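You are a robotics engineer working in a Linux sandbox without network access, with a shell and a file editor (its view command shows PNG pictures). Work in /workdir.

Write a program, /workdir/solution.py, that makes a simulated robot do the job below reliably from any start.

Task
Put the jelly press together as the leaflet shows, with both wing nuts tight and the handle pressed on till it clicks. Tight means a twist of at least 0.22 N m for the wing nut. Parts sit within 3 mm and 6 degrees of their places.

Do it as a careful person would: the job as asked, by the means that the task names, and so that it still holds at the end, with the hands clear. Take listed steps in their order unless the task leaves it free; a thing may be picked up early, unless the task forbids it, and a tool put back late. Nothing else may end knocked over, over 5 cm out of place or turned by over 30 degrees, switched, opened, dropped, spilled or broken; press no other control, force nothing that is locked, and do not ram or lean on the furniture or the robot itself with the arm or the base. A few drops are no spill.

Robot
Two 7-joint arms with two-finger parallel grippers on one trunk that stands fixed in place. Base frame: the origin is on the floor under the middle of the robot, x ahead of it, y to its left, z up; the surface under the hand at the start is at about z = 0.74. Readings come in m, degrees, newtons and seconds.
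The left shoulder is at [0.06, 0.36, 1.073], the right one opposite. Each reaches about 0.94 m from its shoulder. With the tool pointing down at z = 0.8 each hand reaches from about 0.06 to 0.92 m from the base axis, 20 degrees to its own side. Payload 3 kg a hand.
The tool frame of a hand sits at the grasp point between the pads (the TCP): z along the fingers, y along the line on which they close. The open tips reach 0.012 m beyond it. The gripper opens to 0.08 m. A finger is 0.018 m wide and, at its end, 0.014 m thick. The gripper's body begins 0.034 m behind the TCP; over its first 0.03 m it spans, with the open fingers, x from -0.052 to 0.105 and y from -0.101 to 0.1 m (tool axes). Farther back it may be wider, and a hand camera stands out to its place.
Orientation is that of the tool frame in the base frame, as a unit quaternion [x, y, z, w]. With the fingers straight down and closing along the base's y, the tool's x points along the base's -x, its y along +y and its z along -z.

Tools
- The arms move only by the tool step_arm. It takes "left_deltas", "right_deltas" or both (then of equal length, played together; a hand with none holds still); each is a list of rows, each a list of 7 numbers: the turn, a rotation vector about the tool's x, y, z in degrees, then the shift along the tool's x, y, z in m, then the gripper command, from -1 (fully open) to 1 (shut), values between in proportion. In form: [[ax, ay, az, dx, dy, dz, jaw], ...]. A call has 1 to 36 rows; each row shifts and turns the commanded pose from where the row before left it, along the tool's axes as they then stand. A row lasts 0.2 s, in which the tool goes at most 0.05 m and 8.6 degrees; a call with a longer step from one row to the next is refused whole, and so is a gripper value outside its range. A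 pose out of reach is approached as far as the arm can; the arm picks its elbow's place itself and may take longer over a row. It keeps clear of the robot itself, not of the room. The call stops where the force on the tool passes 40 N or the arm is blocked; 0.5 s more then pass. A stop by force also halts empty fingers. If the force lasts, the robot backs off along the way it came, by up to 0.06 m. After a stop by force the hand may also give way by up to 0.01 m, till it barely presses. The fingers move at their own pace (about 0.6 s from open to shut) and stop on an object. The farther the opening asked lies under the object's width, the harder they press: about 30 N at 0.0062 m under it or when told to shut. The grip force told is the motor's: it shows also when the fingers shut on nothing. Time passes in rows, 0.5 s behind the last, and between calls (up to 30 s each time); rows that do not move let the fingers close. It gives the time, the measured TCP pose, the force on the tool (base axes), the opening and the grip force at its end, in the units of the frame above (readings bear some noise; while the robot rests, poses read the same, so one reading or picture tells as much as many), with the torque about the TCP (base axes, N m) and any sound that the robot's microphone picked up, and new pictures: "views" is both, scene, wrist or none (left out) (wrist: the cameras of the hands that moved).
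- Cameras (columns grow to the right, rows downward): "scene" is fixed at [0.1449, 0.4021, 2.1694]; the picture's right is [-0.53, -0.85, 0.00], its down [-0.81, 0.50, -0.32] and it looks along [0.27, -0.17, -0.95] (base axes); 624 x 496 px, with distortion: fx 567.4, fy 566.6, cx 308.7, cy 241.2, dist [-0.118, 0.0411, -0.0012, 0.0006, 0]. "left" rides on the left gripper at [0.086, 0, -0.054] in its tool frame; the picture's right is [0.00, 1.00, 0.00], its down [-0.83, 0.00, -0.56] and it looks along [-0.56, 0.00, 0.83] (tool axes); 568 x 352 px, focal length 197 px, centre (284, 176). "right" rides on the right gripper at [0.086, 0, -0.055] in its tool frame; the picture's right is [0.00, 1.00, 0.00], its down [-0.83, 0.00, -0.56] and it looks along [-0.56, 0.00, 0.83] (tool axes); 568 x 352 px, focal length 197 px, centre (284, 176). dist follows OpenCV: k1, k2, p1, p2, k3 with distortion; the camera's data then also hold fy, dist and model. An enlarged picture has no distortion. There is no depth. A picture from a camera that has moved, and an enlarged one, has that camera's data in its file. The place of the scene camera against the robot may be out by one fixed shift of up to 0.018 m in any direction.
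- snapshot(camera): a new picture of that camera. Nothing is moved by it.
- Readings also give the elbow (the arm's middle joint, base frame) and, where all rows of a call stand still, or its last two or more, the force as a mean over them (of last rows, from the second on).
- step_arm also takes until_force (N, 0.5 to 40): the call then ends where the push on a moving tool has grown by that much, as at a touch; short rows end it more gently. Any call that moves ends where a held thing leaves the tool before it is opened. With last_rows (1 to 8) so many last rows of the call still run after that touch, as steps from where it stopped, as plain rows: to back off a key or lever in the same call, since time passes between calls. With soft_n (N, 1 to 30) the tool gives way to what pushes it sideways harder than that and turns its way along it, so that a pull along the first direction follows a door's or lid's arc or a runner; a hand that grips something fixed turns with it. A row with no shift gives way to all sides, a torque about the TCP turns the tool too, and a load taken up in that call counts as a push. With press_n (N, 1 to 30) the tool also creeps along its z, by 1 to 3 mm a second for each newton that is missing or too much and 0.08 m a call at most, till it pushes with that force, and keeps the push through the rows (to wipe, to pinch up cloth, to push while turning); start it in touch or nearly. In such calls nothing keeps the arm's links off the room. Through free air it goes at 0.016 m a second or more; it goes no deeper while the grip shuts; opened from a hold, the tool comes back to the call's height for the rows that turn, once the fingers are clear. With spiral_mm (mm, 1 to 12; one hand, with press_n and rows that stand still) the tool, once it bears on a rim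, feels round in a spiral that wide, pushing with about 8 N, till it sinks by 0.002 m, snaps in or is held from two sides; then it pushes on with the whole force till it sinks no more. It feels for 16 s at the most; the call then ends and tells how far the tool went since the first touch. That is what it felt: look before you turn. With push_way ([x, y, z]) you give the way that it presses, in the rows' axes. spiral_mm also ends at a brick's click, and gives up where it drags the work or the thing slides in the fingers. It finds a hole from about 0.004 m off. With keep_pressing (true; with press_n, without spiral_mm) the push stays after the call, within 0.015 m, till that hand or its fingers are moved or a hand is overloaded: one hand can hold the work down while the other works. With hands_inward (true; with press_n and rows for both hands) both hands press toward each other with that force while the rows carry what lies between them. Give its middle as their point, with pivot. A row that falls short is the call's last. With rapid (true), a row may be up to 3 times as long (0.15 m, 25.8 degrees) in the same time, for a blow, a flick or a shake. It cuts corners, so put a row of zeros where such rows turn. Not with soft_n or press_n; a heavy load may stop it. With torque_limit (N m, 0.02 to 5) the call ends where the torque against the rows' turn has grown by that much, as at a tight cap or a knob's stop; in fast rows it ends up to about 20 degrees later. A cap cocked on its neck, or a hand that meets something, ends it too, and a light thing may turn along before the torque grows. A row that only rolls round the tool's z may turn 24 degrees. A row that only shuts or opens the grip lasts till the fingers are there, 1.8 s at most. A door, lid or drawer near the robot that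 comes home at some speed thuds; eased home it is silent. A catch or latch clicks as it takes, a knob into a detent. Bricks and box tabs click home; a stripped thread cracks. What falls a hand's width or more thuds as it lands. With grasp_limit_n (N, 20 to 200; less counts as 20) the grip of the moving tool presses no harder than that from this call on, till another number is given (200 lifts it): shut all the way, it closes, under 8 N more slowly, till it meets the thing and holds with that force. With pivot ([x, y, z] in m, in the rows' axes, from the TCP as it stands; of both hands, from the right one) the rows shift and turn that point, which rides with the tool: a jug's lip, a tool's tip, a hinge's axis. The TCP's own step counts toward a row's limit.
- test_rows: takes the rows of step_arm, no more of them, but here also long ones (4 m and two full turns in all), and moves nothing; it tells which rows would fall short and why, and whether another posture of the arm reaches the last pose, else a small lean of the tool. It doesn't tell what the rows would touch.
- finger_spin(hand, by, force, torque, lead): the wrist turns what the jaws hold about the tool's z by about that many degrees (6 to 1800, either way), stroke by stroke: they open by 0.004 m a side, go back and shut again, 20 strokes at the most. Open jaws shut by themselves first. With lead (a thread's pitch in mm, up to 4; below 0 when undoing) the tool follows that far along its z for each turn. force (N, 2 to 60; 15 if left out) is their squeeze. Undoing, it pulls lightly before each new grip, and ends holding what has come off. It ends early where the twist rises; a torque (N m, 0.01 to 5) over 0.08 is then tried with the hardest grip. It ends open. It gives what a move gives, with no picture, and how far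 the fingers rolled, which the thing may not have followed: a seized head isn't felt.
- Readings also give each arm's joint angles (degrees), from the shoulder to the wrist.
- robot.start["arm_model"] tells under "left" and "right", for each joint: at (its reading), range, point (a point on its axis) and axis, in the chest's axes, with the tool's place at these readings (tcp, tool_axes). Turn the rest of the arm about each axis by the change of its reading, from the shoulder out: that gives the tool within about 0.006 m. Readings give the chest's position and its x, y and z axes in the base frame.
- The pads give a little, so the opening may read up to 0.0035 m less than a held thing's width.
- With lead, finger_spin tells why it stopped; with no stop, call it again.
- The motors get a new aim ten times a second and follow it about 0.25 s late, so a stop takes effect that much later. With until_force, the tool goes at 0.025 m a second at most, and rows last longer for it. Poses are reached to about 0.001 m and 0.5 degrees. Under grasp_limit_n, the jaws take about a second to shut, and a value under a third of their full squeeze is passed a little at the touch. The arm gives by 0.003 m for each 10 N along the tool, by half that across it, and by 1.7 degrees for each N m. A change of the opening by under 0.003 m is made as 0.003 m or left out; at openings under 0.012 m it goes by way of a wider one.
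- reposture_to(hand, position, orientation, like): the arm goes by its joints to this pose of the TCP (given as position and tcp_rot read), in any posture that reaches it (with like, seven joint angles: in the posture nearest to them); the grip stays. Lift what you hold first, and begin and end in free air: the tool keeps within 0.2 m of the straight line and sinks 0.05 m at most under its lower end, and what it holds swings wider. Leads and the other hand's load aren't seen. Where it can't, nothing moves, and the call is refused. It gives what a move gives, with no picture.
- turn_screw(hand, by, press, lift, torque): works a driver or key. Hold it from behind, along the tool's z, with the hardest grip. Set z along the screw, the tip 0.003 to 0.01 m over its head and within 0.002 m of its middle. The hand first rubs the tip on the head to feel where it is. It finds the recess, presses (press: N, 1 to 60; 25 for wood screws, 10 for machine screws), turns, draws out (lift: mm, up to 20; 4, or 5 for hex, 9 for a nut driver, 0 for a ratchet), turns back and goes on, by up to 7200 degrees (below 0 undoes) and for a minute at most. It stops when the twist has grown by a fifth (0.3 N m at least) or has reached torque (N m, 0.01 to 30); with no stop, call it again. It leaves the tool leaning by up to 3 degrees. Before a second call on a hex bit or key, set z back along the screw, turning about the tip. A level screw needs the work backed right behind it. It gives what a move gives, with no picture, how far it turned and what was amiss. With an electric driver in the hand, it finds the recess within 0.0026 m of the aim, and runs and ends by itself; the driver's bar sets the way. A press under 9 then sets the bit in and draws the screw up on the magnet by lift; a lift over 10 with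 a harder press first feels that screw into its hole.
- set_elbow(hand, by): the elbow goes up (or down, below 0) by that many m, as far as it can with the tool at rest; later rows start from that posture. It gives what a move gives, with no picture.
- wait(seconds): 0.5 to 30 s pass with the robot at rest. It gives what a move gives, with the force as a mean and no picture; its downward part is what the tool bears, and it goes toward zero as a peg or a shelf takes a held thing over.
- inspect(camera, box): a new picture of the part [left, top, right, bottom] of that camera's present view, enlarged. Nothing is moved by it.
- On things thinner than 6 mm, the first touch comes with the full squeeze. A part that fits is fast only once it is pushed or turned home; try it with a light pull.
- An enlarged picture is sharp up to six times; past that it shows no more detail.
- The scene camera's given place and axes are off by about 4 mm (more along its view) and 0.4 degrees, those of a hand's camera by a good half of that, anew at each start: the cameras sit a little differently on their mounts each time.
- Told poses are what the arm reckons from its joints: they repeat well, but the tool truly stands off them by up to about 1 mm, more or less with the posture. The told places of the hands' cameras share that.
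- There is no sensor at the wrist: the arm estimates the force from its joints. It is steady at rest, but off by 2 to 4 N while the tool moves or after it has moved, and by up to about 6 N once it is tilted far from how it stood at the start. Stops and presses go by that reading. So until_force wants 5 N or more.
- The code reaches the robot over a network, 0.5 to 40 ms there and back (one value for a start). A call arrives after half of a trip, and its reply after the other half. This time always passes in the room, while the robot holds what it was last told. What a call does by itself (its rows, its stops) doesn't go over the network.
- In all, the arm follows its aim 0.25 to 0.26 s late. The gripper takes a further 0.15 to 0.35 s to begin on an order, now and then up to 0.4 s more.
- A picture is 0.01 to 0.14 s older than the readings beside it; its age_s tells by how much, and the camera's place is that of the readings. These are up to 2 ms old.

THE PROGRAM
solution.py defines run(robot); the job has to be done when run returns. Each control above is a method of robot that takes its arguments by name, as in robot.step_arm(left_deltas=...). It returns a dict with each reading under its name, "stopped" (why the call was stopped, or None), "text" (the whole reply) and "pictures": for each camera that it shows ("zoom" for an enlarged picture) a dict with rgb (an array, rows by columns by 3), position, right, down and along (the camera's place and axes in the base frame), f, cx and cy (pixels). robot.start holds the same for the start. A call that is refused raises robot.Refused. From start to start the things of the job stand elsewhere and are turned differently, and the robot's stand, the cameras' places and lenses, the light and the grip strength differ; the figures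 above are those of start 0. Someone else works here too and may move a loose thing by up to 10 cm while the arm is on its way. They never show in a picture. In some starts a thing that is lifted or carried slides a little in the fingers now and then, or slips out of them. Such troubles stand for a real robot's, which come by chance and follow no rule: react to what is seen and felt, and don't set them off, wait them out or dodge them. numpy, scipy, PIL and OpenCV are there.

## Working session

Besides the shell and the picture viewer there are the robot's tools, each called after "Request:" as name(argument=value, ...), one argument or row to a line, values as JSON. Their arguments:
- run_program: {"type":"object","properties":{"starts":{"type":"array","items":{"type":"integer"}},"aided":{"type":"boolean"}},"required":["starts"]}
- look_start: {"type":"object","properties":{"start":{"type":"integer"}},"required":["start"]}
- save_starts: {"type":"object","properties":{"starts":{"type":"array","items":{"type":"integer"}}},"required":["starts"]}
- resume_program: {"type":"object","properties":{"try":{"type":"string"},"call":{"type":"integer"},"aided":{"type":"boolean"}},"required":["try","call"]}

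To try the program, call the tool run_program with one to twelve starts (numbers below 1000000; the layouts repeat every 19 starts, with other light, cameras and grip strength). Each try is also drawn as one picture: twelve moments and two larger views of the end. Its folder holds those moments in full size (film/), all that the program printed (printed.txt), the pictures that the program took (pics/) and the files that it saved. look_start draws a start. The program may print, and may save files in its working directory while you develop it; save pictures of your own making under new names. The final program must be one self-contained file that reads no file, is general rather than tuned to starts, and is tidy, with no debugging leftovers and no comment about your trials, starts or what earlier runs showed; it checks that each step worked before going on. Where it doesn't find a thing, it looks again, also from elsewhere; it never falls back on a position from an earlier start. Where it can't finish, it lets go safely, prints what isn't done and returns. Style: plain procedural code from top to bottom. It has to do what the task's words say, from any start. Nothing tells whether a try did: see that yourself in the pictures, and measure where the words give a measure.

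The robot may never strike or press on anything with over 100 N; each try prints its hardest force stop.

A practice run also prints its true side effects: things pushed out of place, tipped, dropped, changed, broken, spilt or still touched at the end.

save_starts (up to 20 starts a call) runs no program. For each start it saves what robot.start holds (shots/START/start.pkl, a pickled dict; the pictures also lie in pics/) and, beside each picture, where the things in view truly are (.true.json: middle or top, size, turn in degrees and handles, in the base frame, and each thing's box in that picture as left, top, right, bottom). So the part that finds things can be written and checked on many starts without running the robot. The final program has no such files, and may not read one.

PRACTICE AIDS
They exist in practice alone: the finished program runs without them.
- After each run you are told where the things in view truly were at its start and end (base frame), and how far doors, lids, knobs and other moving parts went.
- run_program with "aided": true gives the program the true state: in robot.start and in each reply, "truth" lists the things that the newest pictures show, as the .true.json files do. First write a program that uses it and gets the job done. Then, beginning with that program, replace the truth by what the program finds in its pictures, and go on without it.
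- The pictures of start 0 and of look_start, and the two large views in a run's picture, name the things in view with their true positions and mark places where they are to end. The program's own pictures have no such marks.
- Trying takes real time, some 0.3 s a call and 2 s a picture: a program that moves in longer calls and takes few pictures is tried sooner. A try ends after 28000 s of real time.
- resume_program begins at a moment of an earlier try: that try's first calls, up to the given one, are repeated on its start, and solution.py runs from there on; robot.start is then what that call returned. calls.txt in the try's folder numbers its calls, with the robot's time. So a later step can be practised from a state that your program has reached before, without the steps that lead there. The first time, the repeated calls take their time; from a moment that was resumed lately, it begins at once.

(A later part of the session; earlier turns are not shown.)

Request:
run_program(
  starts=[0,3,4,6,8,10,11,13,14,15,17,18],
  aided=true,
)

```text
start 0: the program ran to its end; ended at 1469 s after 847 calls; force stops 3, the hardest at 40 N; side effects: none; picture: runs/029_start0/film.png
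truly, at the start (base frame, m): press base middle [0.729, 0.16, 0.852], turned -89.0 degrees; juice cup middle [0.495, 0.428, 0.763], turned 120.0 degrees; juice pan middle [0.759, 0.42, 0.752], turned -174.0 degrees; oak stave middle [0.475, -0.057, 0.794], turned 2.0 degrees; oak stave middle [0.478, -0.119, 0.794], turned 2.0 degrees; oak stave middle [0.48, -0.181, 0.794], turned 2.0 degrees; oak stave middle [0.482, -0.243, 0.794], turned 2.0 degrees; oak stave middle [0.535, -0.055, 0.794], turned 2.0 degrees; oak stave middle [0.538, -0.117, 0.794], turned 2.0 degrees; oak stave middle [0.54, -0.179, 0.794], turned 2.0 degrees; oak stave middle [0.542, -0.241, 0.794], turned 2.0 degrees; basket hoop middle [0.72, -0.066, 0.748], turned -105.0 degrees; press ram middle [0.511, 0.549, 0.788], turned 83.0 degrees; cross beam middle [0.7, -0.316, 0.793], turned -41.0 degrees; wing nut middle [0.859, 0.561, 0.749], turned -10.0 degrees; wing nut middle [0.667, -0.177, 0.749], turned 37.0 degrees
truly, at the end (base frame, m): press base middle [0.88, 0.216, 0.852], turned 36.0 degrees; juice cup middle [0.928, 0.15, 0.774], turned 21.0 degrees; juice pan middle [0.867, 0.234, 0.816], turned 36.0 degrees; oak stave middle [0.851, 0.199, 0.856], turned -100.0 degrees; oak stave middle [0.813, 0.252, 0.856], turned 170.0 degrees; oak stave middle [0.897, 0.272, 0.857], turned -145.0 degrees; oak stave middle [0.867, 0.291, 0.857], turned -100.0 degrees; oak stave middle [0.905, 0.238, 0.856], turned 170.0 degrees; oak stave middle [0.832, 0.283, 0.856], turned 125.0 degrees; oak stave middle [0.821, 0.218, 0.856], turned -145.0 degrees; oak stave middle [0.886, 0.207, 0.856], turned 125.0 degrees; basket hoop middle [0.86, 0.245, 0.892], turned -10.0 degrees; press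 ram middle [0.86, 0.244, 0.868], turned -153.0 degrees; cross beam middle [0.857, 0.245, 0.961], turned 36.0 degrees; wing nut middle [0.538, 0.097, 0.751], turned -121.0 degrees; wing nut middle [0.781, 0.19, 0.965], turned -146.0 degrees
Looking again: the fingers don't get down to the pan.
Looking again: the ram slipped out of the fingers.
Looking again: a move was refused: it found no way there; nothing moved.
Looking again: the nut slipped out of the fingers.
Looking again: the left hand didn't get through.
Looking again: the nut slipped out of the fingers.
Looking again: the nut doesn't show in its seat.
Not done: nut, nut, handle

start 3: the program ran to its end; ended at 783 s after 489 calls; force stops 0; side effects: press nut1 is still touched; picture: runs/029_start3/film.png
truly, at the start (base frame, m): press base middle [0.614, 0.0, 0.852], turned -92.0 degrees; juice cup middle [0.51, 0.267, 0.763], turned -128.0 degrees; juice pan middle [0.671, 0.234, 0.752], turned -90.0 degrees; oak stave middle [0.426, -0.218, 0.794], turned -1.0 degrees; oak stave middle [0.425, -0.28, 0.794], turned -1.0 degrees; oak stave middle [0.424, -0.342, 0.794], turned -1.0 degrees; oak stave middle [0.423, -0.404, 0.794], turned -1.0 degrees; oak stave middle [0.486, -0.219, 0.794], turned -1.0 degrees; oak stave middle [0.485, -0.281, 0.794], turned -1.0 degrees; oak stave middle [0.484, -0.343, 0.794], turned -1.0 degrees; oak stave middle [0.483, -0.405, 0.794], turned -1.0 degrees; basket hoop middle [0.64, -0.206, 0.748], turned -93.0 degrees; press ram middle [0.657, 0.432, 0.788], turned 97.0 degrees; cross beam middle [0.633, -0.488, 0.781], turned 9.0 degrees; wing nut middle [0.606, 0.504, 0.749], turned -1.0 degrees; wing nut middle [0.795, -0.061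, 0.749], turned -95.0 degrees
truly, at the end (base frame, m): press base middle [0.614, 0.0, 0.852], turned -92.0 degrees; juice cup middle [0.532, 0.003, 0.774], turned -153.0 degrees; juice pan middle [0.636, -0.001, 0.816], turned -93.0 degrees; oak stave middle [0.651, 0.046, 0.856], turned -93.0 degrees; oak stave middle [0.684, 0.03, 0.856], turned 42.0 degrees; oak stave middle [0.696, -0.003, 0.856], turned -3.0 degrees; oak stave middle [0.602, 0.001, 0.856], turned 177.0 degrees; oak stave middle [0.681, -0.036, 0.856], turned -48.0 degrees; oak stave middle [0.647, -0.048, 0.856], turned 87.0 degrees; oak stave middle [0.617, 0.034, 0.856], turned -48.0 degrees; oak stave middle [0.615, -0.033, 0.856], turned 43.0 degrees; basket hoop middle [0.649, -0.001, 0.892], turned -48.0 degrees; press ram middle [0.649, -0.001, 0.868], turned 50.0 degrees; cross beam middle [0.65, 0.0, 0.961], turned 88.0 degrees; wing nut middle [0.654, 0.094, 0.965], turned 68.0 degrees; wing nut middle [0.772, -0.074, 1.061], turned -86.0 degrees
Looking again: a move was refused: it found no way there; nothing moved.
Looking again: the right arm has no free way.
Looking again: the right arm has no free way.
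Looking again: the right arm has no free way.
Looking again: the right arm has no free way.
Looking again: the right arm has no free way.
Looking again: the right arm has no free way.
Looking again: the right arm has no free way.
Looking again: the right arm has no free way.
Looking again: the right arm has no free way.
Looking again: the right arm has no free way.
Looking again: the right arm has no free way.
Looking again: the right arm has no free way.
Looking again: the right arm has no free way.
Looking again: the right arm has no free way.
Looking again: the right arm has no free way.
Looking again: the right arm has no free way.
Looking again: the right arm has no free way.
Looking again: the right arm has no free way.
While clearing away: the right arm has no free way.
Not done: nut, handle

start 4: the program ran to its end; ended at 1058 s after 645 calls; force stops 0; side effects: none; picture: runs/029_start4/film.png
truly, at the start (base frame, m): press base middle [0.565, 0.08, 0.852], turned -88.0 degrees; juice cup middle [0.522, 0.301, 0.763], turned -55.0 degrees; juice pan middle [0.7, 0.348, 0.752], turned 156.0 degrees; oak stave middle [0.439, -0.137, 0.794], turned 6.0 degrees; oak stave middle [0.445, -0.198, 0.794], turned 6.0 degrees; oak stave middle [0.451, -0.26, 0.794], turned 6.0 degrees; oak stave middle [0.457, -0.322, 0.794], turned 6.0 degrees; oak stave middle [0.499, -0.131, 0.794], turned 6.0 degrees; oak stave middle [0.505, -0.193, 0.794], turned 6.0 degrees; oak stave middle [0.511, -0.254, 0.794], turned 6.0 degrees; oak stave middle [0.516, -0.316, 0.794], turned 6.0 degrees; basket hoop middle [0.634, -0.131, 0.748], turned -95.0 degrees; press ram middle [0.508, 0.579, 0.788], turned -77.0 degrees; cross beam middle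 [0.858, -0.291, 0.757], turned 117.0 degrees; wing nut middle [0.507, 0.494, 0.749], turned -146.0 degrees; wing nut middle [0.628, -0.43, 0.749], turned 125.0 degrees
truly, at the end (base frame, m): press base middle [0.565, 0.08, 0.852], turned -88.0 degrees; juice cup middle [0.484, 0.076, 0.774], turned 167.0 degrees; juice pan middle [0.588, 0.081, 0.816], turned -88.0 degrees; oak stave middle [0.567, 0.113, 0.856], turned 137.0 degrees; oak stave middle [0.636, 0.05, 0.856], turned 138.0 degrees; oak stave middle [0.6, 0.128, 0.856], turned 92.0 degrees; oak stave middle [0.554, 0.079, 0.856], turned 2.0 degrees; oak stave middle [0.569, 0.047, 0.856], turned 47.0 degrees; oak stave middle [0.633, 0.116, 0.856], turned 47.0 degrees; oak stave middle [0.649, 0.083, 0.856], turned 2.0 degrees; oak stave middle [0.603, 0.035, 0.856], turned 92.0 degrees; basket hoop middle [0.601, 0.082, 0.892], turned -43.0 degrees; press ram middle [0.6, 0.081, 0.868], turned -150.0 degrees; cross beam middle [0.601, 0.081, 0.961], turned 92.0 degrees; wing nut middle [0.598, 0.176, 0.965], turned 102.0 degrees; wing nut middle [0.605, -0.014, 0.965], turned 67.0 degrees
The press is put together.

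start 6: the program ran to its end; ended at 1259 s after 781 calls; force stops 0; side effects: none; picture: runs/029_start6/film.png
truly, at the start (base frame, m): press base middle [0.571, 0.089, 0.852], turned -95.0 degrees; juice cup middle [0.409, 0.3, 0.763], turned 64.0 degrees; juice pan middle [0.58, 0.343, 0.752], turned -107.0 degrees; oak stave middle [0.385, -0.12, 0.794], turned 1.0 degrees; oak stave middle [0.386, -0.182, 0.794], turned 1.0 degrees; oak stave middle [0.386, -0.244, 0.794], turned 1.0 degrees; oak stave middle [0.387, -0.306, 0.794], turned 1.0 degrees; oak stave middle [0.445, -0.119, 0.794], turned 1.0 degrees; oak stave middle [0.446, -0.181, 0.794], turned 1.0 degrees; oak stave middle [0.446, -0.243, 0.794], turned 1.0 degrees; oak stave middle [0.447, -0.305, 0.794], turned 1.0 degrees; basket hoop middle [0.562, -0.12, 0.748], turned -81.0 degrees; press ram middle [0.555, 0.526, 0.788], turned -163.0 degrees; cross beam middle [0.845, -0.169, 0.786], turned -3.0 degrees; wing nut middle [0.726, 0.413, 0.749], turned 10.0 degrees; wing nut middle [0.599, -0.274, 0.749], turned -51.0 degrees
truly, at the end (base frame, m): press base middle [0.571, 0.089, 0.852], turned -95.0 degrees; juice cup middle [0.49, 0.096, 0.774], turned 27.0 degrees; juice pan middle [0.594, 0.086, 0.816], turned -95.0 degrees; oak stave middle [0.638, 0.049, 0.856], turned 130.0 degrees; oak stave middle [0.643, 0.115, 0.856], turned 40.0 degrees; oak stave middle [0.577, 0.121, 0.856], turned 130.0 degrees; oak stave middle [0.654, 0.081, 0.856], turned -5.0 degrees; oak stave middle [0.611, 0.132, 0.856], turned -95.0 degrees; oak stave middle [0.603, 0.038, 0.856], turned 85.0 degrees; oak stave middle [0.571, 0.055, 0.856], turned 40.0 degrees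; oak stave middle [0.561, 0.089, 0.857], turned -5.0 degrees; basket hoop middle [0.607, 0.085, 0.892], turned -140.0 degrees; press ram middle [0.608, 0.085, 0.868], turned 130.0 degrees; cross beam middle [0.608, 0.085, 0.961], turned 85.0 degrees; wing nut middle [0.615, 0.18, 0.965], turned -79.0 degrees; wing nut middle [0.599, -0.009, 0.965], turned -16.0 degrees
Looking again: the beam doesn't go in.
Looking again: the nut isn't where it was.
The press is put together.

start 8: the program ran to its end; ended at 1146 s after 691 calls; force stops 0; side effects: none; picture: runs/029_start8/film.png
truly, at the start (base frame, m): press base middle [0.566, 0.077, 0.852], turned 104.0 degrees; juice cup middle [0.731, 0.298, 0.763], turned 170.0 degrees; juice pan middle [0.567, 0.337, 0.752], turned 176.0 degrees; oak stave middle [0.456, -0.193, 0.794], turned -1.0 degrees; oak stave middle [0.455, -0.255, 0.794], turned -1.0 degrees; oak stave middle [0.454, -0.317, 0.794], turned -1.0 degrees; oak stave middle [0.453, -0.379, 0.794], turned -1.0 degrees; oak stave middle [0.516, -0.194, 0.794], turned -1.0 degrees; oak stave middle [0.515, -0.256, 0.794], turned -1.0 degrees; oak stave middle [0.514, -0.318, 0.794], turned -1.0 degrees; oak stave middle [0.513, -0.38, 0.794], turned -1.0 degrees; basket hoop middle [0.676, -0.142, 0.748], turned -94.0 degrees; press ram middle [0.49, 0.515, 0.788], turned -15.0 degrees; cross beam middle [0.804, -0.434, 0.757], turned -161.0 degrees; wing nut middle [0.614, 0.54, 0.749], turned 7.0 degrees; wing nut middle [0.794, -0.074, 0.749], turned -69.0 degrees
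truly, at the end (base frame, m): press base middle [0.563, 0.074, 0.852], turned 101.0 degrees; juice cup middle [0.642, 0.09, 0.774], turned 168.0 degrees; juice pan middle [0.54, 0.069, 0.816], turned 101.0 degrees; oak stave middle [0.566, 0.04, 0.856], turned -34.0 degrees; oak stave middle [0.488, 0.092, 0.856], turned -33.0 degrees; oak stave middle [0.481, 0.057, 0.856], turned 11.0 degrees; oak stave middle [0.573, 0.075, 0.856], turned -169.0 degrees; oak stave middle [0.553, 0.105, 0.856], turned 56.0 degrees; oak stave middle [0.501, 0.028, 0.856], turned 56.0 degrees; oak stave middle [0.536, 0.02, 0.856], turned 101.0 degrees; oak stave middle [0.518, 0.112, 0.856], turned -79.0 degrees; basket hoop middle [0.527, 0.067, 0.892], turned 11.0 degrees; press ram middle [0.528, 0.067, 0.868], turned -85.0 degrees; cross beam middle [0.527, 0.066, 0.962], turned -79.0 degrees; wing nut middle [0.545, -0.026, 0.972], turned 68.0 degrees; wing nut middle [0.794, -0.074, 0.749], turned -69.0 degrees
Looking again: the beam doesn't go in.
Looking again: the base isn't where it was.
Looking again: the left hand didn't get through.
Looking again: the nut slipped out of the fingers.
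Looking again: the nut slipped out of the fingers.
Looking again: the right hand didn't get through.
Looking again: the nut slipped out of the fingers.
Looking again: the left hand didn't get through.
Looking again: the nut slipped out of the fingers.
Looking again: the right hand didn't get through.
Looking again: the nut slipped out of the fingers.
Looking again: the left hand didn't get through.
Looking again: the nut slipped out of the fingers.
Looking again: the right hand didn't get through.
Looking again: the nut slipped out of the fingers.
Looking again: the nut slipped out of the fingers.
Looking again: the left hand didn't get through.
Looking again: the nut slipped out of the fingers.
Looking again: the right hand didn't get through.
Looking again: the nut slipped out of the fingers.
Not done: nut, nut, handle

start 10: the program ran to its end; ended at 1109 s after 696 calls; force stops 0; side effects: none; picture: runs/029_start10/film.png
truly, at the start (base frame, m): press base middle [0.541, 0.05, 0.852], turned -80.0 degrees; juice cup middle [0.377, 0.344, 0.763], turned 8.0 degrees; juice pan middle [0.55, 0.326, 0.752], turned -173.0 degrees; oak stave middle [0.37, -0.142, 0.794], turned -1.0 degrees; oak stave middle [0.369, -0.204, 0.794], turned -1.0 degrees; oak stave middle [0.368, -0.266, 0.794], turned -1.0 degrees; oak stave middle [0.368, -0.328, 0.794], turned -1.0 degrees; oak stave middle [0.43, -0.143, 0.794], turned -1.0 degrees; oak stave middle [0.429, -0.205, 0.794], turned -1.0 degrees; oak stave middle [0.428, -0.267, 0.794], turned -1.0 degrees; oak stave middle [0.428, -0.329, 0.794], turned -1.0 degrees; basket hoop middle [0.537, -0.189, 0.748], turned -114.0 degrees; press ram middle [0.627, 0.515, 0.788], turned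 42.0 degrees; cross beam middle [0.53, -0.501, 0.757], turned -161.0 degrees; wing nut middle [0.378, 0.26, 0.749], turned -99.0 degrees; wing nut middle [0.526, -0.301, 0.749], turned -56.0 degrees
truly, at the end (base frame, m): press base middle [0.541, 0.05, 0.852], turned -80.0 degrees; juice cup middle [0.461, 0.036, 0.774], turned -12.0 degrees; juice pan middle [0.563, 0.054, 0.816], turned -80.0 degrees; oak stave middle [0.538, 0.083, 0.856], turned 146.0 degrees; oak stave middle [0.615, 0.029, 0.856], turned -35.0 degrees; oak stave middle [0.623, 0.065, 0.856], turned 10.0 degrees; oak stave middle [0.53, 0.048, 0.856], turned 10.0 degrees; oak stave middle [0.55, 0.018, 0.856], turned 55.0 degrees; oak stave middle [0.603, 0.095, 0.856], turned 55.0 degrees; oak stave middle [0.568, 0.102, 0.856], turned -80.0 degrees; oak stave middle [0.585, 0.01, 0.856], turned 100.0 degrees; basket hoop middle [0.577, 0.056, 0.892], turned -80.0 degrees; press ram middle [0.576, 0.056, 0.868], turned -2.0 degrees; cross beam middle [0.577, 0.056, 0.961], turned -79.0 degrees; wing nut middle [0.56, 0.15, 0.965], turned -109.0 degrees; wing nut middle [0.594, -0.037, 0.965], turned -56.0 degrees
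Looking again: the stave doesn't go in.
Looking again: a move was refused: it found no way there; nothing moved.
Looking again: the fingers missed the nut.
The press is put together.

start 11: the program ran to its end; ended at 1081 s after 670 calls; force stops 1, the hardest at 40 N; side effects: none; picture: runs/029_start11/film.png
truly, at the start (base frame, m): press base middle [0.572, 0.166, 0.852], turned -179.0 degrees; juice cup middle [0.595, 0.48, 0.763], turned 80.0 degrees; juice pan middle [0.771, 0.415, 0.752], turned 86.0 degrees; oak stave middle [0.515, -0.001, 0.794], turned 4.0 degrees; oak stave middle [0.519, -0.063, 0.794], turned 4.0 degrees; oak stave middle [0.523, -0.125, 0.794], turned 4.0 degrees; oak stave middle [0.527, -0.187, 0.794], turned 4.0 degrees; oak stave middle [0.575, 0.003, 0.794], turned 4.0 degrees; oak stave middle [0.579, -0.059, 0.794], turned 4.0 degrees; oak stave middle [0.583, -0.121, 0.794], turned 4.0 degrees; oak stave middle [0.587, -0.183, 0.794], turned 4.0 degrees; basket hoop middle [0.711, -0.092, 0.748], turned -169.0 degrees; press ram middle [0.502, 0.381, 0.788], turned 98.0 degrees; cross beam middle [0.623, -0.201, 0.757], turned 17.0 degrees; wing nut middle [0.459, 0.483, 0.749], turned -27.0 degrees; wing nut middle [0.65, -0.389, 0.749], turned -8.0 degrees
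truly, at the end (base frame, m): press base middle [0.572, 0.166, 0.852], turned -179.0 degrees; juice cup middle [0.571, 0.248, 0.774], turned 128.0 degrees; juice pan middle [0.573, 0.142, 0.816], turned -179.0 degrees; oak stave middle [0.574, 0.082, 0.856], turned -89.0 degrees; oak stave middle [0.54, 0.095, 0.856], turned 46.0 degrees; oak stave middle [0.539, 0.162, 0.856], turned 136.0 degrees; oak stave middle [0.526, 0.128, 0.856], turned 1.0 degrees; oak stave middle [0.572, 0.175, 0.857], turned -89.0 degrees; oak stave middle [0.606, 0.163, 0.856], turned 45.0 degrees; oak stave middle [0.607, 0.096, 0.856], turned -44.0 degrees; oak stave middle [0.62, 0.13, 0.856], turned -179.0 degrees; basket hoop middle [0.573, 0.129, 0.892], turned -179.0 degrees; press ram middle [0.575, 0.128, 0.868], turned 64.0 degrees; cross beam middle [0.573, 0.129, 0.961], turned 1.0 degrees; wing nut middle [0.477, 0.128, 0.965], turned 75.0 degrees; wing nut middle [0.667, 0.131, 0.965], turned 44.0 degrees
Looking again: the right hand didn't get through.
Looking again: the nut slipped out of the fingers.
The press is put together.

start 13: the program ran to its end; ended at 1199 s after 717 calls; force stops 0; side effects: press handle is still touched; picture: runs/029_start13/film.png
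truly, at the start (base frame, m): press base middle [0.59, 0.085, 0.852], turned -92.0 degrees; juice cup middle [0.4, 0.401, 0.763], turned -88.0 degrees; juice pan middle [0.566, 0.335, 0.752], turned 166.0 degrees; oak stave middle [0.337, -0.002, 0.794], turned -5.0 degrees; oak stave middle [0.332, -0.064, 0.794], turned -5.0 degrees; oak stave middle [0.326, -0.126, 0.794], turned -5.0 degrees; oak stave middle [0.321, -0.188, 0.794], turned -5.0 degrees; oak stave middle [0.397, -0.008, 0.794], turned -5.0 degrees; oak stave middle [0.391, -0.069, 0.794], turned -5.0 degrees; oak stave middle [0.386, -0.131, 0.794], turned -5.0 degrees; oak stave middle [0.381, -0.193, 0.794], turned -5.0 degrees; basket hoop middle [0.523, -0.115, 0.748], turned -90.0 degrees; cross beam middle [0.433, -0.405, 0.781], turned -178.0 degrees; wing nut middle [0.584, 0.589, 0.749], turned -15.0 degrees; wing nut middle [0.466, -0.214, 0.749], turned -108.0 degrees; press handle middle [0.67, -0.192, 0.754], turned -145.0 degrees
truly, at the end (base frame, m): press base middle [0.517, 0.003, 0.859], turned -59.0 degrees; juice cup middle [0.441, -0.039, 0.787], turned 137.0 degrees; juice pan middle [0.534, 0.013, 0.822], turned -60.0 degrees; oak stave middle [0.511, -0.001, 0.865], turned 31.0 degrees; oak stave middle [0.587, 0.042, 0.858], turned 30.0 degrees; oak stave middle [0.591, 0.009, 0.858], turned -15.0 degrees; oak stave middle [0.507, 0.032, 0.865], turned 165.0 degrees; oak stave middle [0.538, -0.022, 0.862], turned 76.0 degrees; oak stave middle [0.56, 0.063, 0.86], turned 75.0 degrees; oak stave middle [0.527, 0.058, 0.863], turned -60.0 degrees; oak stave middle [0.571, -0.018, 0.86], turned 121.0 degrees; basket hoop middle [0.549, 0.02, 0.857], turned -105.0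 degrees; press ram middle [0.55, 0.02, 0.872], turned -152.0 degrees; cross beam middle [0.556, 0.022, 0.966], turned -59.0 degrees; wing nut middle [0.508, 0.104, 0.973], turned 136.0 degrees; wing nut middle [0.606, -0.059, 0.965], turned 111.0 degrees
Looking again: the base isn't where it was.
Looking again: the handle doesn't go in.
Looking again: no hand can bring the handle to its place.
Looking again: no hand can bring the handle to its place.
Looking again: no hand can bring the handle to its place.
Looking again: no hand can bring the handle to its place.
Looking again: no hand can bring the handle to its place.
Looking again: no hand can bring the handle to its place.
Looking again: no hand can bring the handle to its place.
Looking again: no hand can bring the handle to its place.
Looking again: no hand can bring the handle to its place.
Looking again: no hand can bring the handle to its place.
Looking again: no hand can bring the handle to its place.
Looking again: no hand can bring the handle to its place.
Looking again: no hand can bring the handle to its place.
Looking again: no hand can bring the handle to its place.
Looking again: no hand can bring the handle to its place.
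Looking again: no hand can bring the handle to its place.
Looking again: no hand can bring the handle to its place.
Looking again: no hand can bring the handle to its place.
Looking again: no hand can bring the handle to its place.
Not done: handle

start 14: the program ran to its end; ended at 1023 s after 642 calls; force stops 0; side effects: none; picture: runs/029_start14/film.png
truly, at the start (base frame, m): press base middle [0.477, 0.081, 0.852], turned 176.0 degrees; juice cup middle [0.309, 0.283, 0.763], turned 79.0 degrees; juice pan middle [0.483, 0.52, 0.752], turned -40.0 degrees; oak stave middle [0.336, -0.092, 0.794], turned -7.0 degrees; oak stave middle [0.328, -0.153, 0.794], turned -7.0 degrees; oak stave middle [0.321, -0.215, 0.794], turned -7.0 degrees; oak stave middle [0.314, -0.276, 0.794], turned -7.0 degrees; oak stave middle [0.395, -0.099, 0.794], turned -7.0 degrees; oak stave middle [0.388, -0.16, 0.794], turned -7.0 degrees; oak stave middle [0.38, -0.222, 0.794], turned -7.0 degrees; oak stave middle [0.373, -0.283, 0.794], turned -7.0 degrees; basket hoop middle [0.525, -0.133, 0.748], turned 18.0 degrees; press ram middle [0.689, 0.52, 0.788], turned 99.0 degrees; cross beam middle [0.565, -0.393, 0.757], turned 42.0 degrees; wing nut middle [0.593, 0.324, 0.749], turned -89.0 degrees; wing nut middle [0.683, -0.177, 0.749], turned -133.0 degrees
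truly, at the end (base frame, m): press base middle [0.477, 0.081, 0.852], turned 176.0 degrees; juice cup middle [0.483, 0.163, 0.774], turned 88.0 degrees; juice pan middle [0.476, 0.058, 0.816], turned 176.0 degrees; oak stave middle [0.439, 0.013, 0.856], turned -139.0 degrees; oak stave middle [0.505, 0.009, 0.856], turned 131.0 degrees; oak stave middle [0.51, 0.075, 0.856], turned 41.0 degrees; oak stave middle [0.471, -0.003, 0.856], turned 86.0 degrees; oak stave middle [0.522, 0.041, 0.856], turned 176.0 degrees; oak stave middle [0.428, 0.047, 0.856], turned -4.0 degrees; oak stave middle [0.444, 0.08, 0.856], turned 131.0 degrees; oak stave middle [0.478, 0.091, 0.856], turned 86.0 degrees; basket hoop middle [0.474, 0.044, 0.892], turned -4.0 degrees; press ram middle [0.474, 0.043, 0.868], turned 51.0 degrees; cross beam middle [0.474, 0.045, 0.961], turned 176.0 degrees; wing nut middle [0.379, 0.052, 0.965], turned 79.0 degrees; wing nut middle [0.569, 0.038, 0.965], turned -90.0 degrees
Looking again: a move was refused: it found no way there; nothing moved.
The press is put together.

start 15: the program ran to its end; ended at 2422 s after 1395 calls; force stops 0; side effects: none; picture: runs/029_start15/film.png
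truly, at the start (base frame, m): press base middle [0.557, -0.006, 0.852], turned 5.0 degrees; juice cup middle [0.523, 0.394, 0.763], turned -166.0 degrees; juice pan middle [0.677, 0.255, 0.752], turned 175.0 degrees; oak stave middle [0.425, -0.22, 0.794], turned 13.0 degrees; oak stave middle [0.439, -0.28, 0.794], turned 13.0 degrees; oak stave middle [0.453, -0.341, 0.794], turned 13.0 degrees; oak stave middle [0.467, -0.401, 0.794], turned 13.0 degrees; oak stave middle [0.484, -0.206, 0.794], turned 13.0 degrees; oak stave middle [0.498, -0.267, 0.794], turned 13.0 degrees; oak stave middle [0.511, -0.327, 0.794], turned 13.0 degrees; oak stave middle [0.525, -0.388, 0.794], turned 13.0 degrees; basket hoop middle [0.623, -0.215, 0.748], turned -90.0 degrees; press ram middle [0.649, 0.464, 0.788], turned 60.0 degrees; cross beam middle [0.567, -0.493, 0.781], turned -180.0 degrees; wing nut middle [0.547, 0.233, 0.749], turned -123.0 degrees; wing nut middle [0.695, -0.356, 0.749], turned -173.0 degrees
truly, at the end (base frame, m): press base middle [0.557, -0.005, 0.852], turned 5.0 degrees; juice cup middle [0.563, -0.086, 0.774], turned 140.0 degrees; juice pan middle [0.556, 0.017, 0.816], turned 4.0 degrees; oak stave middle [0.524, -0.005, 0.856], turned 49.0 degrees; oak stave middle [0.586, 0.066, 0.856], turned 49.0 degrees; oak stave middle [0.558, -0.016, 0.856], turned 94.0 degrees; oak stave middle [0.552, 0.078, 0.856], turned 94.0 degrees; oak stave middle [0.59, 0.0, 0.856], turned 139.0 degrees; oak stave middle [0.519, 0.062, 0.856], turned -41.0 degrees; oak stave middle [0.508, 0.028, 0.856], turned 4.0 degrees; oak stave middle [0.602, 0.034, 0.856], turned -176.0 degrees; basket hoop middle [0.555, 0.03, 0.892], turned -131.0 degrees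; press ram middle [0.556, 0.032, 0.868], turned 3.0 degrees; cross beam middle [0.554, 0.032, 0.961], turned 4.0 degrees; wing nut middle [0.21, -0.01, 0.057], turned 93.0 degrees; wing nut middle [0.459, 0.024, 0.965], turned -174.0 degrees
Looking again: the pan slipped out of the fingers.
Looking again: the nut slipped out of the fingers.
Looking again: the nut isn't in sight.
Looking again: the nut isn't in sight.
Looking again: the nut isn't in sight.
Looking again: the nut isn't in sight.
Looking again: the nut isn't in sight.
Looking again: the nut isn't in sight.
Looking again: the nut isn't in sight.
Looking again: the nut isn't in sight.
Looking again: the nut isn't in sight.
Looking again: the nut isn't in sight.
Looking again: the nut isn't in sight.
Looking again: the nut isn't in sight.
Looking again: the nut isn't in sight.
Looking again: the nut isn't in sight.
Looking again: the nut isn't in sight.
Looking again: the nut isn't in sight.
Looking again: the nut isn't in sight.
Looking again: the nut isn't in sight.
Looking again: the nut isn't in sight.
Looking again: the nut isn't in sight.
Not done: nut, handle

start 17: the program ran to its end; ended at 937 s after 581 calls; force stops 0; side effects: none; picture: runs/029_start17/film.png
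truly, at the start (base frame, m): press base middle [0.513, 0.002, 0.852], turned -89.0 degrees; juice cup middle [0.357, 0.456, 0.763], turned -105.0 degrees; juice pan middle [0.566, 0.226, 0.752], turned -99.0 degrees; oak stave middle [0.31, -0.179, 0.794], turned 1.0 degrees; oak stave middle [0.311, -0.241, 0.794], turned 1.0 degrees; oak stave middle [0.313, -0.303, 0.794], turned 1.0 degrees; oak stave middle [0.314, -0.365, 0.794], turned 1.0 degrees; oak stave middle [0.37, -0.178, 0.794], turned 1.0 degrees; oak stave middle [0.371, -0.24, 0.794], turned 1.0 degrees; oak stave middle [0.373, -0.302, 0.794], turned 1.0 degrees; oak stave middle [0.374, -0.363, 0.794], turned 1.0 degrees; basket hoop middle [0.526, -0.246, 0.748], turned -59.0 degrees; press ram middle [0.57, 0.449, 0.788], turned -52.0 degrees; cross beam middle [0.732, -0.538, 0.757], turned -163.0 degrees; wing nut middle [0.396, 0.168, 0.749], turned 101.0 degrees; wing nut middle [0.703, -0.069, 0.749], turned 108.0 degrees
truly, at the end (base frame, m): press base middle [0.513, 0.002, 0.852], turned -89.0 degrees; juice cup middle [0.432, 0.0, 0.774], turned 76.0 degrees; juice pan middle [0.536, 0.002, 0.816], turned -89.0 degrees; oak stave middle [0.515, 0.036, 0.856], turned 135.0 degrees; oak stave middle [0.583, -0.03, 0.856], turned 136.0 degrees; oak stave middle [0.549, 0.049, 0.856], turned -89.0 degrees; oak stave middle [0.314, -0.365, 0.794], turned 1.0 degrees; oak stave middle [0.516, -0.031, 0.856], turned 46.0 degrees; oak stave middle [0.582, 0.036, 0.856], turned 46.0 degrees; oak stave middle [0.596, 0.003, 0.856], turned 1.0 degrees; oak stave middle [0.55, -0.044, 0.856], turned 91.0 degrees; basket hoop middle [0.526, -0.246, 0.748], turned -59.0 degrees; press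 ram middle [0.57, 0.449, 0.788], turned -52.0 degrees; cross beam middle [0.732, -0.538, 0.757], turned -163.0 degrees; wing nut middle [0.396, 0.168, 0.749], turned 101.0 degrees; wing nut middle [0.703, -0.069, 0.749], turned 108.0 degrees
Looking again: a move was refused: it found no way there; nothing moved.
Looking again: a move was refused: it found no way there; nothing moved.
Looking again: a move was refused: it found no way there; nothing moved.
Looking again: a move was refused: it found no way there; nothing moved.
Looking again: a move was refused: it found no way there; nothing moved.
Looking again: a move was refused: it found no way there; nothing moved.
Looking again: a move was refused: it found no way there; nothing moved.
Looking again: a move was refused: it found no way there; nothing moved.
Looking again: a move was refused: it found no way there; nothing moved.
Looking again: a move was refused: it found no way there; nothing moved.
Looking again: a move was refused: it found no way there; nothing moved.
Looking again: a move was refused: it found no way there; nothing moved.
Looking again: a move was refused: it found no way there; nothing moved.
Looking again: a move was refused: it found no way there; nothing moved.
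Looking again: a move was refused: it found no way there; nothing moved.
Looking again: a move was refused: it found no way there; nothing moved.
Looking again: a move was refused: it found no way there; nothing moved.
Looking again: a move was refused: it found no way there; nothing moved.
Looking again: a move was refused: it found no way there; nothing moved.
Looking again: a move was refused: it found no way there; nothing moved.
Not done: stave, hoop, ram, beam, nut, nut, handle

start 18: the program ran to its end; ended at 1002 s after 612 calls; force stops 0; side effects: none; picture: runs/029_start18/film.png
truly, at the start (base frame, m): press base middle [0.63, 0.001, 0.852], turned 177.0 degrees; juice cup middle [0.8, 0.164, 0.763], turned -4.0 degrees; juice pan middle [0.543, 0.274, 0.752], turned 109.0 degrees; oak stave middle [0.511, -0.186, 0.794], turned -1.0 degrees; oak stave middle [0.511, -0.248, 0.794], turned -1.0 degrees; oak stave middle [0.51, -0.31, 0.794], turned -1.0 degrees; oak stave middle [0.51, -0.372, 0.794], turned -1.0 degrees; oak stave middle [0.571, -0.187, 0.794], turned -1.0 degrees; oak stave middle [0.571, -0.249, 0.794], turned -1.0 degrees; oak stave middle [0.57, -0.311, 0.794], turned -1.0 degrees; oak stave middle [0.57, -0.373, 0.794], turned -1.0 degrees; basket hoop middle [0.731, -0.241, 0.748], turned -112.0 degrees; press ram middle [0.648, 0.48, 0.788], turned 95.0 degrees; cross beam middle [0.664, -0.529, 0.781], turned 160.0 degrees; wing nut middle [0.762, 0.263, 0.749], turned -133.0 degrees; wing nut middle [0.701, -0.39, 0.749], turned 5.0 degrees
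truly, at the end (base frame, m): press base middle [0.63, 0.001, 0.852], turned 177.0 degrees; juice cup middle [0.634, 0.083, 0.774], turned -48.0 degrees; juice pan middle [0.629, -0.022, 0.816], turned 177.0 degrees; oak stave middle [0.631, 0.011, 0.856], turned 87.0 degrees; oak stave middle [0.676, -0.038, 0.856], turned 177.0 degrees; oak stave middle [0.627, -0.083, 0.856], turned -93.0 degrees; oak stave middle [0.597, -0.001, 0.856], turned 132.0 degrees; oak stave middle [0.594, -0.067, 0.856], turned -138.0 degrees; oak stave middle [0.582, -0.033, 0.856], turned -2.0 degrees; oak stave middle [0.66, -0.07, 0.856], turned -47.0 degrees; oak stave middle [0.664, -0.004, 0.856], turned 42.0 degrees; basket hoop middle [0.629, -0.036, 0.892], turned -93.0 degrees; press ram middle [0.628, -0.036, 0.868], turned 46.0 degrees; cross beam middle [0.628, -0.035, 0.961], turned 177.0 degrees; wing nut middle [0.722, -0.04, 0.965], turned -24.0 degrees; wing nut middle [0.533, -0.03, 0.965], turned 167.0 degrees
Looking again: the hoop isn't between the fingers.
The press is put together.
```

```bash
cd /workdir; grep -n "SETBACK\|STOP\|HEARD" runs/029_start0/log.txt | cut -c1-170; sed -n '/PLAN nut/,$p' runs/029_start0/log.txt | cut -c1-150 | head -150
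```

```text
35:  54 SETBACK the fingers don't get down to the pan
176: 296   STOP stopped (left hand): the held thing left the tool; the commanded pose is now the measured one
177: 296   HEARD heard: thud
178: 296 SETBACK the ram slipped out of the fingers
195: 344 SETBACK a move was refused: it found no way there; nothing moved
219: 404   STOP stopped in row 11 (left hand): the held thing left the tool; the commanded pose is now the measured one
220: 404   HEARD heard: thud
221: 404 SETBACK the nut slipped out of the fingers
231: 436   STOP stopped in row 1 (right hand): the force on the tool passed its limit at 40 N (the readings are from after the
239: 460   STOP stopped in row 1 (left hand): the held thing left the tool; the commanded pose is now the measured one
240: 460   HEARD heard: thud
241: 460 SETBACK the left hand didn't get through
242: 461 SETBACK the nut slipped out of the fingers
276: 610   STOP stopped in row 14 (left hand): the torque grew by the amount asked; the commanded pose is now the measured one
277: 616   STOP stopped in row 19 (left hand): the force on the tool passed its limit at 40 N (the readings are from after the
278: 632   STOP stopped in row 12 (left hand): the force on the tool passed its limit at 40 N (the readings are from after the
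279: 634   STOP stopped in row 15 (left hand): the torque grew by the amount asked; the commanded pose is now the measured one
282: 660 SETBACK the nut doesn't show in its seat
 386 PLAN nut 17.69 left 41.60 2.00 False [0.8588 0.5544 0.7569 h78 t140]
 393 look_at nut 1.76 0.94 (-3.0 -0.5 -2.4 -0.5 0.4 0.1)
 396   between 0.85 (0.3 -1.7 0.7 0.9 0.5 0.1)
 397 gripped nut 41.60 41.20 (-0.1 0.5 -0.3 -0.2 -0.1 -0.2)
 402   load 0.95 (-1.4 -1.0 0.7 0.3 -5.0 0.4)
 404   STOP stopped in row 11 (left hand): the held thing left the tool; the commanded pose is now the measured one
 404   HEARD heard: thud
 404 SETBACK the nut slipped out of the fingers
 418 search nut 1.38 0.99 [0.6576 0.0928 0.7489 h-39 t91]
 419   zoomed 1.75 0.97 [0.6579 0.0908 0.7543 h-47 t124]
 419 PLAN nut 22.43 right 41.60 1.00 False [0.6680 -0.1793 0.7539 h127 t179]
 423 look_at nut 1.73 0.90 (1.1 -0.6 1.6 0.6 0.2 0.2)
 426   between 0.84 (0.1 0.3 -0.1 -0.2 -0.0 0.3)
 427 gripped nut 41.60 41.00 (-0.0 -0.8 0.1 0.0 -0.2 0.1)
 431   load 0.91 (0.4 -0.3 -0.1 0.1 -0.2 -0.1)
 434   above (0.0 -0.6 -0.5 0.1 -0.1 -0.3)
 435   down (0.0 -0.8 0.8 0.1 -0.1 0.3) (1.4 1.2 1.4)
 436   STOP stopped in row 1 (right hand): the force on the tool passed its limit at 40 N (the readings are from after the
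 437 PLAN nut 13.52 left 41.60 1.39 False [0.5275 0.0950 0.7567 h60 t155]
 445 look_at nut 1.68 0.89 (4.0 -1.4 -0.5 -1.0 -1.1 -15.2)
 445 PLAN nut 19.52 left 41.60 2.39 False [0.5242 0.0962 0.7565 h60 t156]
 450 look_at nut 1.69 0.90 (-0.2 0.1 -0.3 -0.0 0.2 -0.2)
 453   between 0.82 (-0.1 0.4 0.4 0.8 0.4 -0.4)
 454 gripped nut 41.60 40.00 (-0.5 -0.5 -1.3 0.3 0.4 -0.4)
 459   load 0.78 (-1.5 0.3 0.0 -0.5 -0.3 -0.5)
 460   STOP stopped in row 1 (left hand): the held thing left the tool; the commanded pose is now the measured one
 460   HEARD heard: thud
 460 SETBACK the left hand didn't get through
 461 SETBACK the nut slipped out of the fingers
 475 search nut 1.15 0.91 [0.6480 0.4666 0.7543 h160 t124]
 476   zoomed 1.59 0.95 [0.6490 0.4707 0.7543 h167 t123]
 476 PLAN nut 25.71 left 41.60 2.39 False [0.6517 0.4828 0.7568 h77 t156]
 483 look_at nut 1.72 0.93 (1.2 -2.5 -1.6 0.4 1.3 2.3)
 486   between 0.78 (0.4 0.7 -0.3 -0.5 -0.8 -1.3)
 487 gripped nut 41.60 41.20 (0.0 0.1 -0.4 -0.0 0.2 -0.2)
 491   load 0.91 (-2.2 0.2 -0.3 -0.5 3.1 -0.2)
 494   above (0.4 0.0 0.1 -0.2 -0.2 -0.0)
 495   down (-0.8 -0.0 1.2 -0.2 -0.2 -0.0) (0.6 -1.4 3.2)
 497 PLAN nut 13.83 right 41.60 1.39 False [0.5250 0.3225 0.7567 h-150 t155]
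 505 look_at nut 1.75 0.88 (2.7 -1.2 0.7 -1.4 0.0 -15.3)
 505 PLAN nut 19.84 right 41.60 2.39 False [0.5258 0.3201 0.7565 h-149 t156]
 510 look_at nut 1.76 0.90 (0.2 -0.2 0.2 -0.1 0.1 -0.1)
 513   between 0.75 (0.3 0.9 0.2 0.8 0.4 -1.4)
 514 gripped nut 41.60 39.90 (-0.6 1.0 -1.6 0.1 -0.1 -0.3)
 519   load 0.74 (1.0 0.7 -0.5 -0.3 -1.2 0.9)
 522   above (-0.2 -0.0 0.3 -0.2 -0.1 -0.2)
 523   down (1.0 -0.2 -0.5 0.2 -0.0 0.1) (-1.1 3.3 4.9)
 525 PLAN nut 1.30 left 41.60 0.00 True [0.5200 0.0820 0.7620 h150 t180]
 533 look_at nut 1.70 0.91 (0.5 -0.5 -0.9 -0.6 -0.2 0.2)
 536   between 0.89 (-0.0 -0.5 0.0 -0.1 0.2 0.2)
 537 gripped nut 41.60 41.20 (-0.7 0.0 -0.0 -0.0 -0.3 0.1)
 542   load 0.93 (-0.3 0.5 2.5 -0.1 -1.3 -0.2)
 542   place 0.96 (-1.1 -0.1 -0.2 0.0 -0.0 -0.1)
 546   load 0.91 (-1.7 -0.5 0.4 -0.5 0.2 -0.6)
 546   place 0.89 (-1.3 0.1 0.1 0.0 -0.0 0.3)
 547   above (0.2 0.5 -0.4 -0.1 -0.1 -0.3)
 548   down (-0.1 -0.5 -7.5 0.0 -0.2 -0.3) (0.8 0.7 8.7)
 556   pull 0.00 (3.0 -1.6 2.8) 5.67
 559   place 0.85 (-0.7 -3.1 -0.4 -0.2 -0.1 -0.2)
 559   seated 0.96 (0.9 0.2 6.6 -0.7 0.3 5.3)
 561   place 0.89 (-0.0 -0.0 -0.1 -0.1 -0.1 0.1)
 561   seated 0.96 (0.9 0.4 7.0 -0.4 0.4 5.2)
 610   STOP stopped in row 14 (left hand): the torque grew by the amount asked; the commanded pose is now the measured one
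 616   STOP stopped in row 19 (left hand): the force on the tool passed its limit at 40 N (the readings are from after the
 632   STOP stopped in row 12 (left hand): the force on the tool passed its limit at 40 N (the readings are from after the
 634   STOP stopped in row 15 (left hand): the torque grew by the amount asked; the commanded pose is now the measured one
 660   place 0.46 (-1.9 4.2 -0.5 0.0 0.0 -2.2)
 660   seated 0.33 (3.3 -3.4 0.4 2.7 0.5 -58.8)
 660 SETBACK the nut doesn't show in its seat
 674 search base 1.61 0.96 [0.8648 0.2491 0.7405 h45 t0]
 674 search leaflet 1.11 0.95 [0.9946 0.2446 0.7401 h-0 t0]
 674 search nut 0.61 0.62 [0.7817 0.2605 0.9529 h-123 t3]
 675   zoomed 0.61 0.62 [0.7817 0.2605 0.9529 h-123 t3]
 689 search leaflet 1.08 0.92 [0.9956 0.2447 0.7421 h-0 t0]
 689 search nut 0.66 0.66 [0.7702 0.2503 0.9528 h-139 t3]
 690   zoomed 0.66 0.66 [0.7702 0.2503 0.9528 h-139 t3]
 704 search leaflet 1.03 0.87 [0.9929 0.2444 0.7416 h0 t0]
 704 search nut 0.63 0.63 [0.7697 0.2504 0.9528 h-140 t3]
 705   zoomed 1.03 0.61 [0.9447 0.6925 0.7400 h60 t1]
 705 PLAN nut 25.71 left 41.60 2.00 False [0.6497 0.0732 0.7539 h-137 t180]
 712 look_at nut 1.77 0.99 (-1.2 -1.5 -1.0 -0.5 3.2 -7.8)
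 715   between 0.84 (-0.4 -1.2 -0.2 -0.8 1.0 1.8)
 716 gripped nut 41.60 41.00 (-0.2 -0.8 -1.9 0.2 0.2 0.2)
 720   load 0.94 (-0.2 -0.9 0.8 4.8 3.2 2.1)
 723   above (-0.1 0.0 -0.5 -0.1 -0.0 0.1)
 724   down (0.2 -0.4 1.2 0.0 -0.0 0.2) (1.8 0.7 4.7)
 726 PLAN nut 13.21 left 41.60 1.39 False [0.5380 0.3450 0.7567 h90 t155]
 732 look_at nut 1.69 0.84 (-2.6 -1.2 -2.2 -0.8 2.1 15.7)
 732 PLAN nut 19.39 left 41.60 2.39 False [0.5398 0.3427 0.7564 h91 t156]
 737 look_at nut 1.70 0.85 (-0.1 -0.1 -0.4 -0.0 0.2 -0.4)
 741   between 0.81 (-0.0 0.4 0.6 1.2 -0.6 0.6)
 742 gripped nut 41.60 40.10 (-0.9 -0.4 -2.3 0.2 -0.1 0.2)
 747   load 0.76 (-0.5 -0.1 0.3 1.4 -0.5 -0.5)
 750   above (0.7 0.6 0.4 -0.1 0.0 -0.2)
 751   down (-0.1 0.5 0.8 -0.1 0.0 -0.3) (1.2 1.2 6.7)
 753 PLAN nut 1.37 left 41.60 0.00 True [0.5360 0.0980 0.7620 h150 t180]
 759 look_at nut 1.70 0.91 (0.9 -2.7 -1.1 -0.6 -0.3 2.8)
 762   between 0.90 (0.2 -0.4 0.1 -0.0 0.2 0.1)
 763 gripped nut 41.60 41.20 (-0.6 -0.2 0.2 0.3 -0.3 -0.2)
 768   load 0.90 (-0.4 -0.4 -0.6 1.1 -0.3 -0.1)
 768   place 0.85 (-0.6 -0.6 -1.1 -0.0 -0.0 0.2)
 772   load 0.88 (-1.7 0.8 0.7 -0.3 0.3 -0.3)
 772   place 0.84 (1.7 0.4 -0.2 0.0 -0.0 0.0)
 773   above (-1.4 0.2 -0.6 0.2 -0.3 -0.4)
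 774   down (-1.4 0.3 -15.5 0.4 -0.6 -0.4) (3.0 2.9 4.6)
 782   pull 6.30 (0.7 -0.6 -1.2) 17.90
 785   load 0.32 (3.0 0.1 -0.9 1.3 -0.3 -0.0)
 785   load again 0.55 (2.2 0.1 -0.6 0.6 -37.6 -0.9)
 785   place 0.51 (-2.6 1.5 0.1 0.0 0.0 -0.1)
 785 PLAN nut 8.01 left 41.60 0.00 False [0.7959 0.1829 1.0004 h-126 t179]
 788   load 0.73 (2.5 -1.0 2.6 -4.3 -19.4 0.0)
 788 PLAN nut 9.62 left 41.60 0.00 False [0.5355 0.0970 0.8802 h149 t143]
 790   load 0.80 (1.7 0.5 0.4 3.8 -7.5 -1.1)
 790 PLAN nut 9.80 left 41.60 0.00 False [0.5349 0.0991 0.8822 h149 t138]
 792   load 0.78 (0.2 -0.3 -0.2 0.1 -0.2 0.2)
 795   above (0.4 -0.6 0.1 -0.1 -0.1 0.2)
 796   down (0.4 -0.5 -0.1 0.2 0.1 -0.1) (1.1 0.7 8.9)
 798 PLAN nut 1.34 left 41.60 0.00 True [0.5360 0.0980 0.7620 h150 t180]
 804 look_at nut 1.72 0.92 (1.1 -4.8 -0.9 -0.6 -0.0 5.2)
 807   between 0.90 (-0.1 -0.3 -0.2 -0.1 0.1 -0.0)
 808 gripped nut 41.60 41.20 (0.4 -0.8 -0.1 0.1 -0.0 0.2)
 813   load 0.94 (0.1 -0.6 -0.1 0.2 -0.2 0.0)
 813   place 0.83 (-3.1 6.7 -0.0 -0.0 -0.0 -4.4)
 817   load 0.89 (-1.9 0.7 -0.3 0.3 -0.0 0.4)
 817   place 0.81 (2.3 0.5 0.7 -0.0 -0.1 0.2)
 818   above (-0.9 -0.5 -0.5 -0.2 -0.1 0.1)
 819   down (-0.8 -0.7 -14.9 -0.0 -0.3 -0.0) (4.1 0.0 2.4)
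 827   pull 7.20 (1.9 0.7 0.8) 18.87
 830   load 0.34 (-4.1 0.4 3.6 2.1 1.8 -0.8)
 830   load again 0.49 (3.1 0.3 -0.7 1.1 -34.8 -0.2)
 830   place 0.46 (-4.6 1.6 0.1 -0.0 0.0 -0.6)
 830 PLAN nut 7.97 left 41.60 0.00 False [0.7875 0.1849 1.0014 h-127 t180]
 832   load 0.75 (2.3 -1.0 3.2 -2.9 -20.6 -0.7)
 832 PLAN nut 9.59 left 41.60 0.00 False [0.5358 0.0974 1.0298 h150 t145]
 834   load 0.82 (1.2 0.4 -0.1 3.2 -7.4 -1.9)
 834 PLAN nut 9.77 left 41.60 0.00 False [0.5357 0.0990 0.8826 h150 t140]
 836   load 0.77 (-0.2 -0.0 -0.2 0.0 -0.0 -0.0)
 839   above (-0.2 -0.4 0.6 0.1 -0.0 0.0)
 840   down (0.0 -0.0 -0.5 0.1 0.1 0.0) (0.5 1.6 9.1)
```

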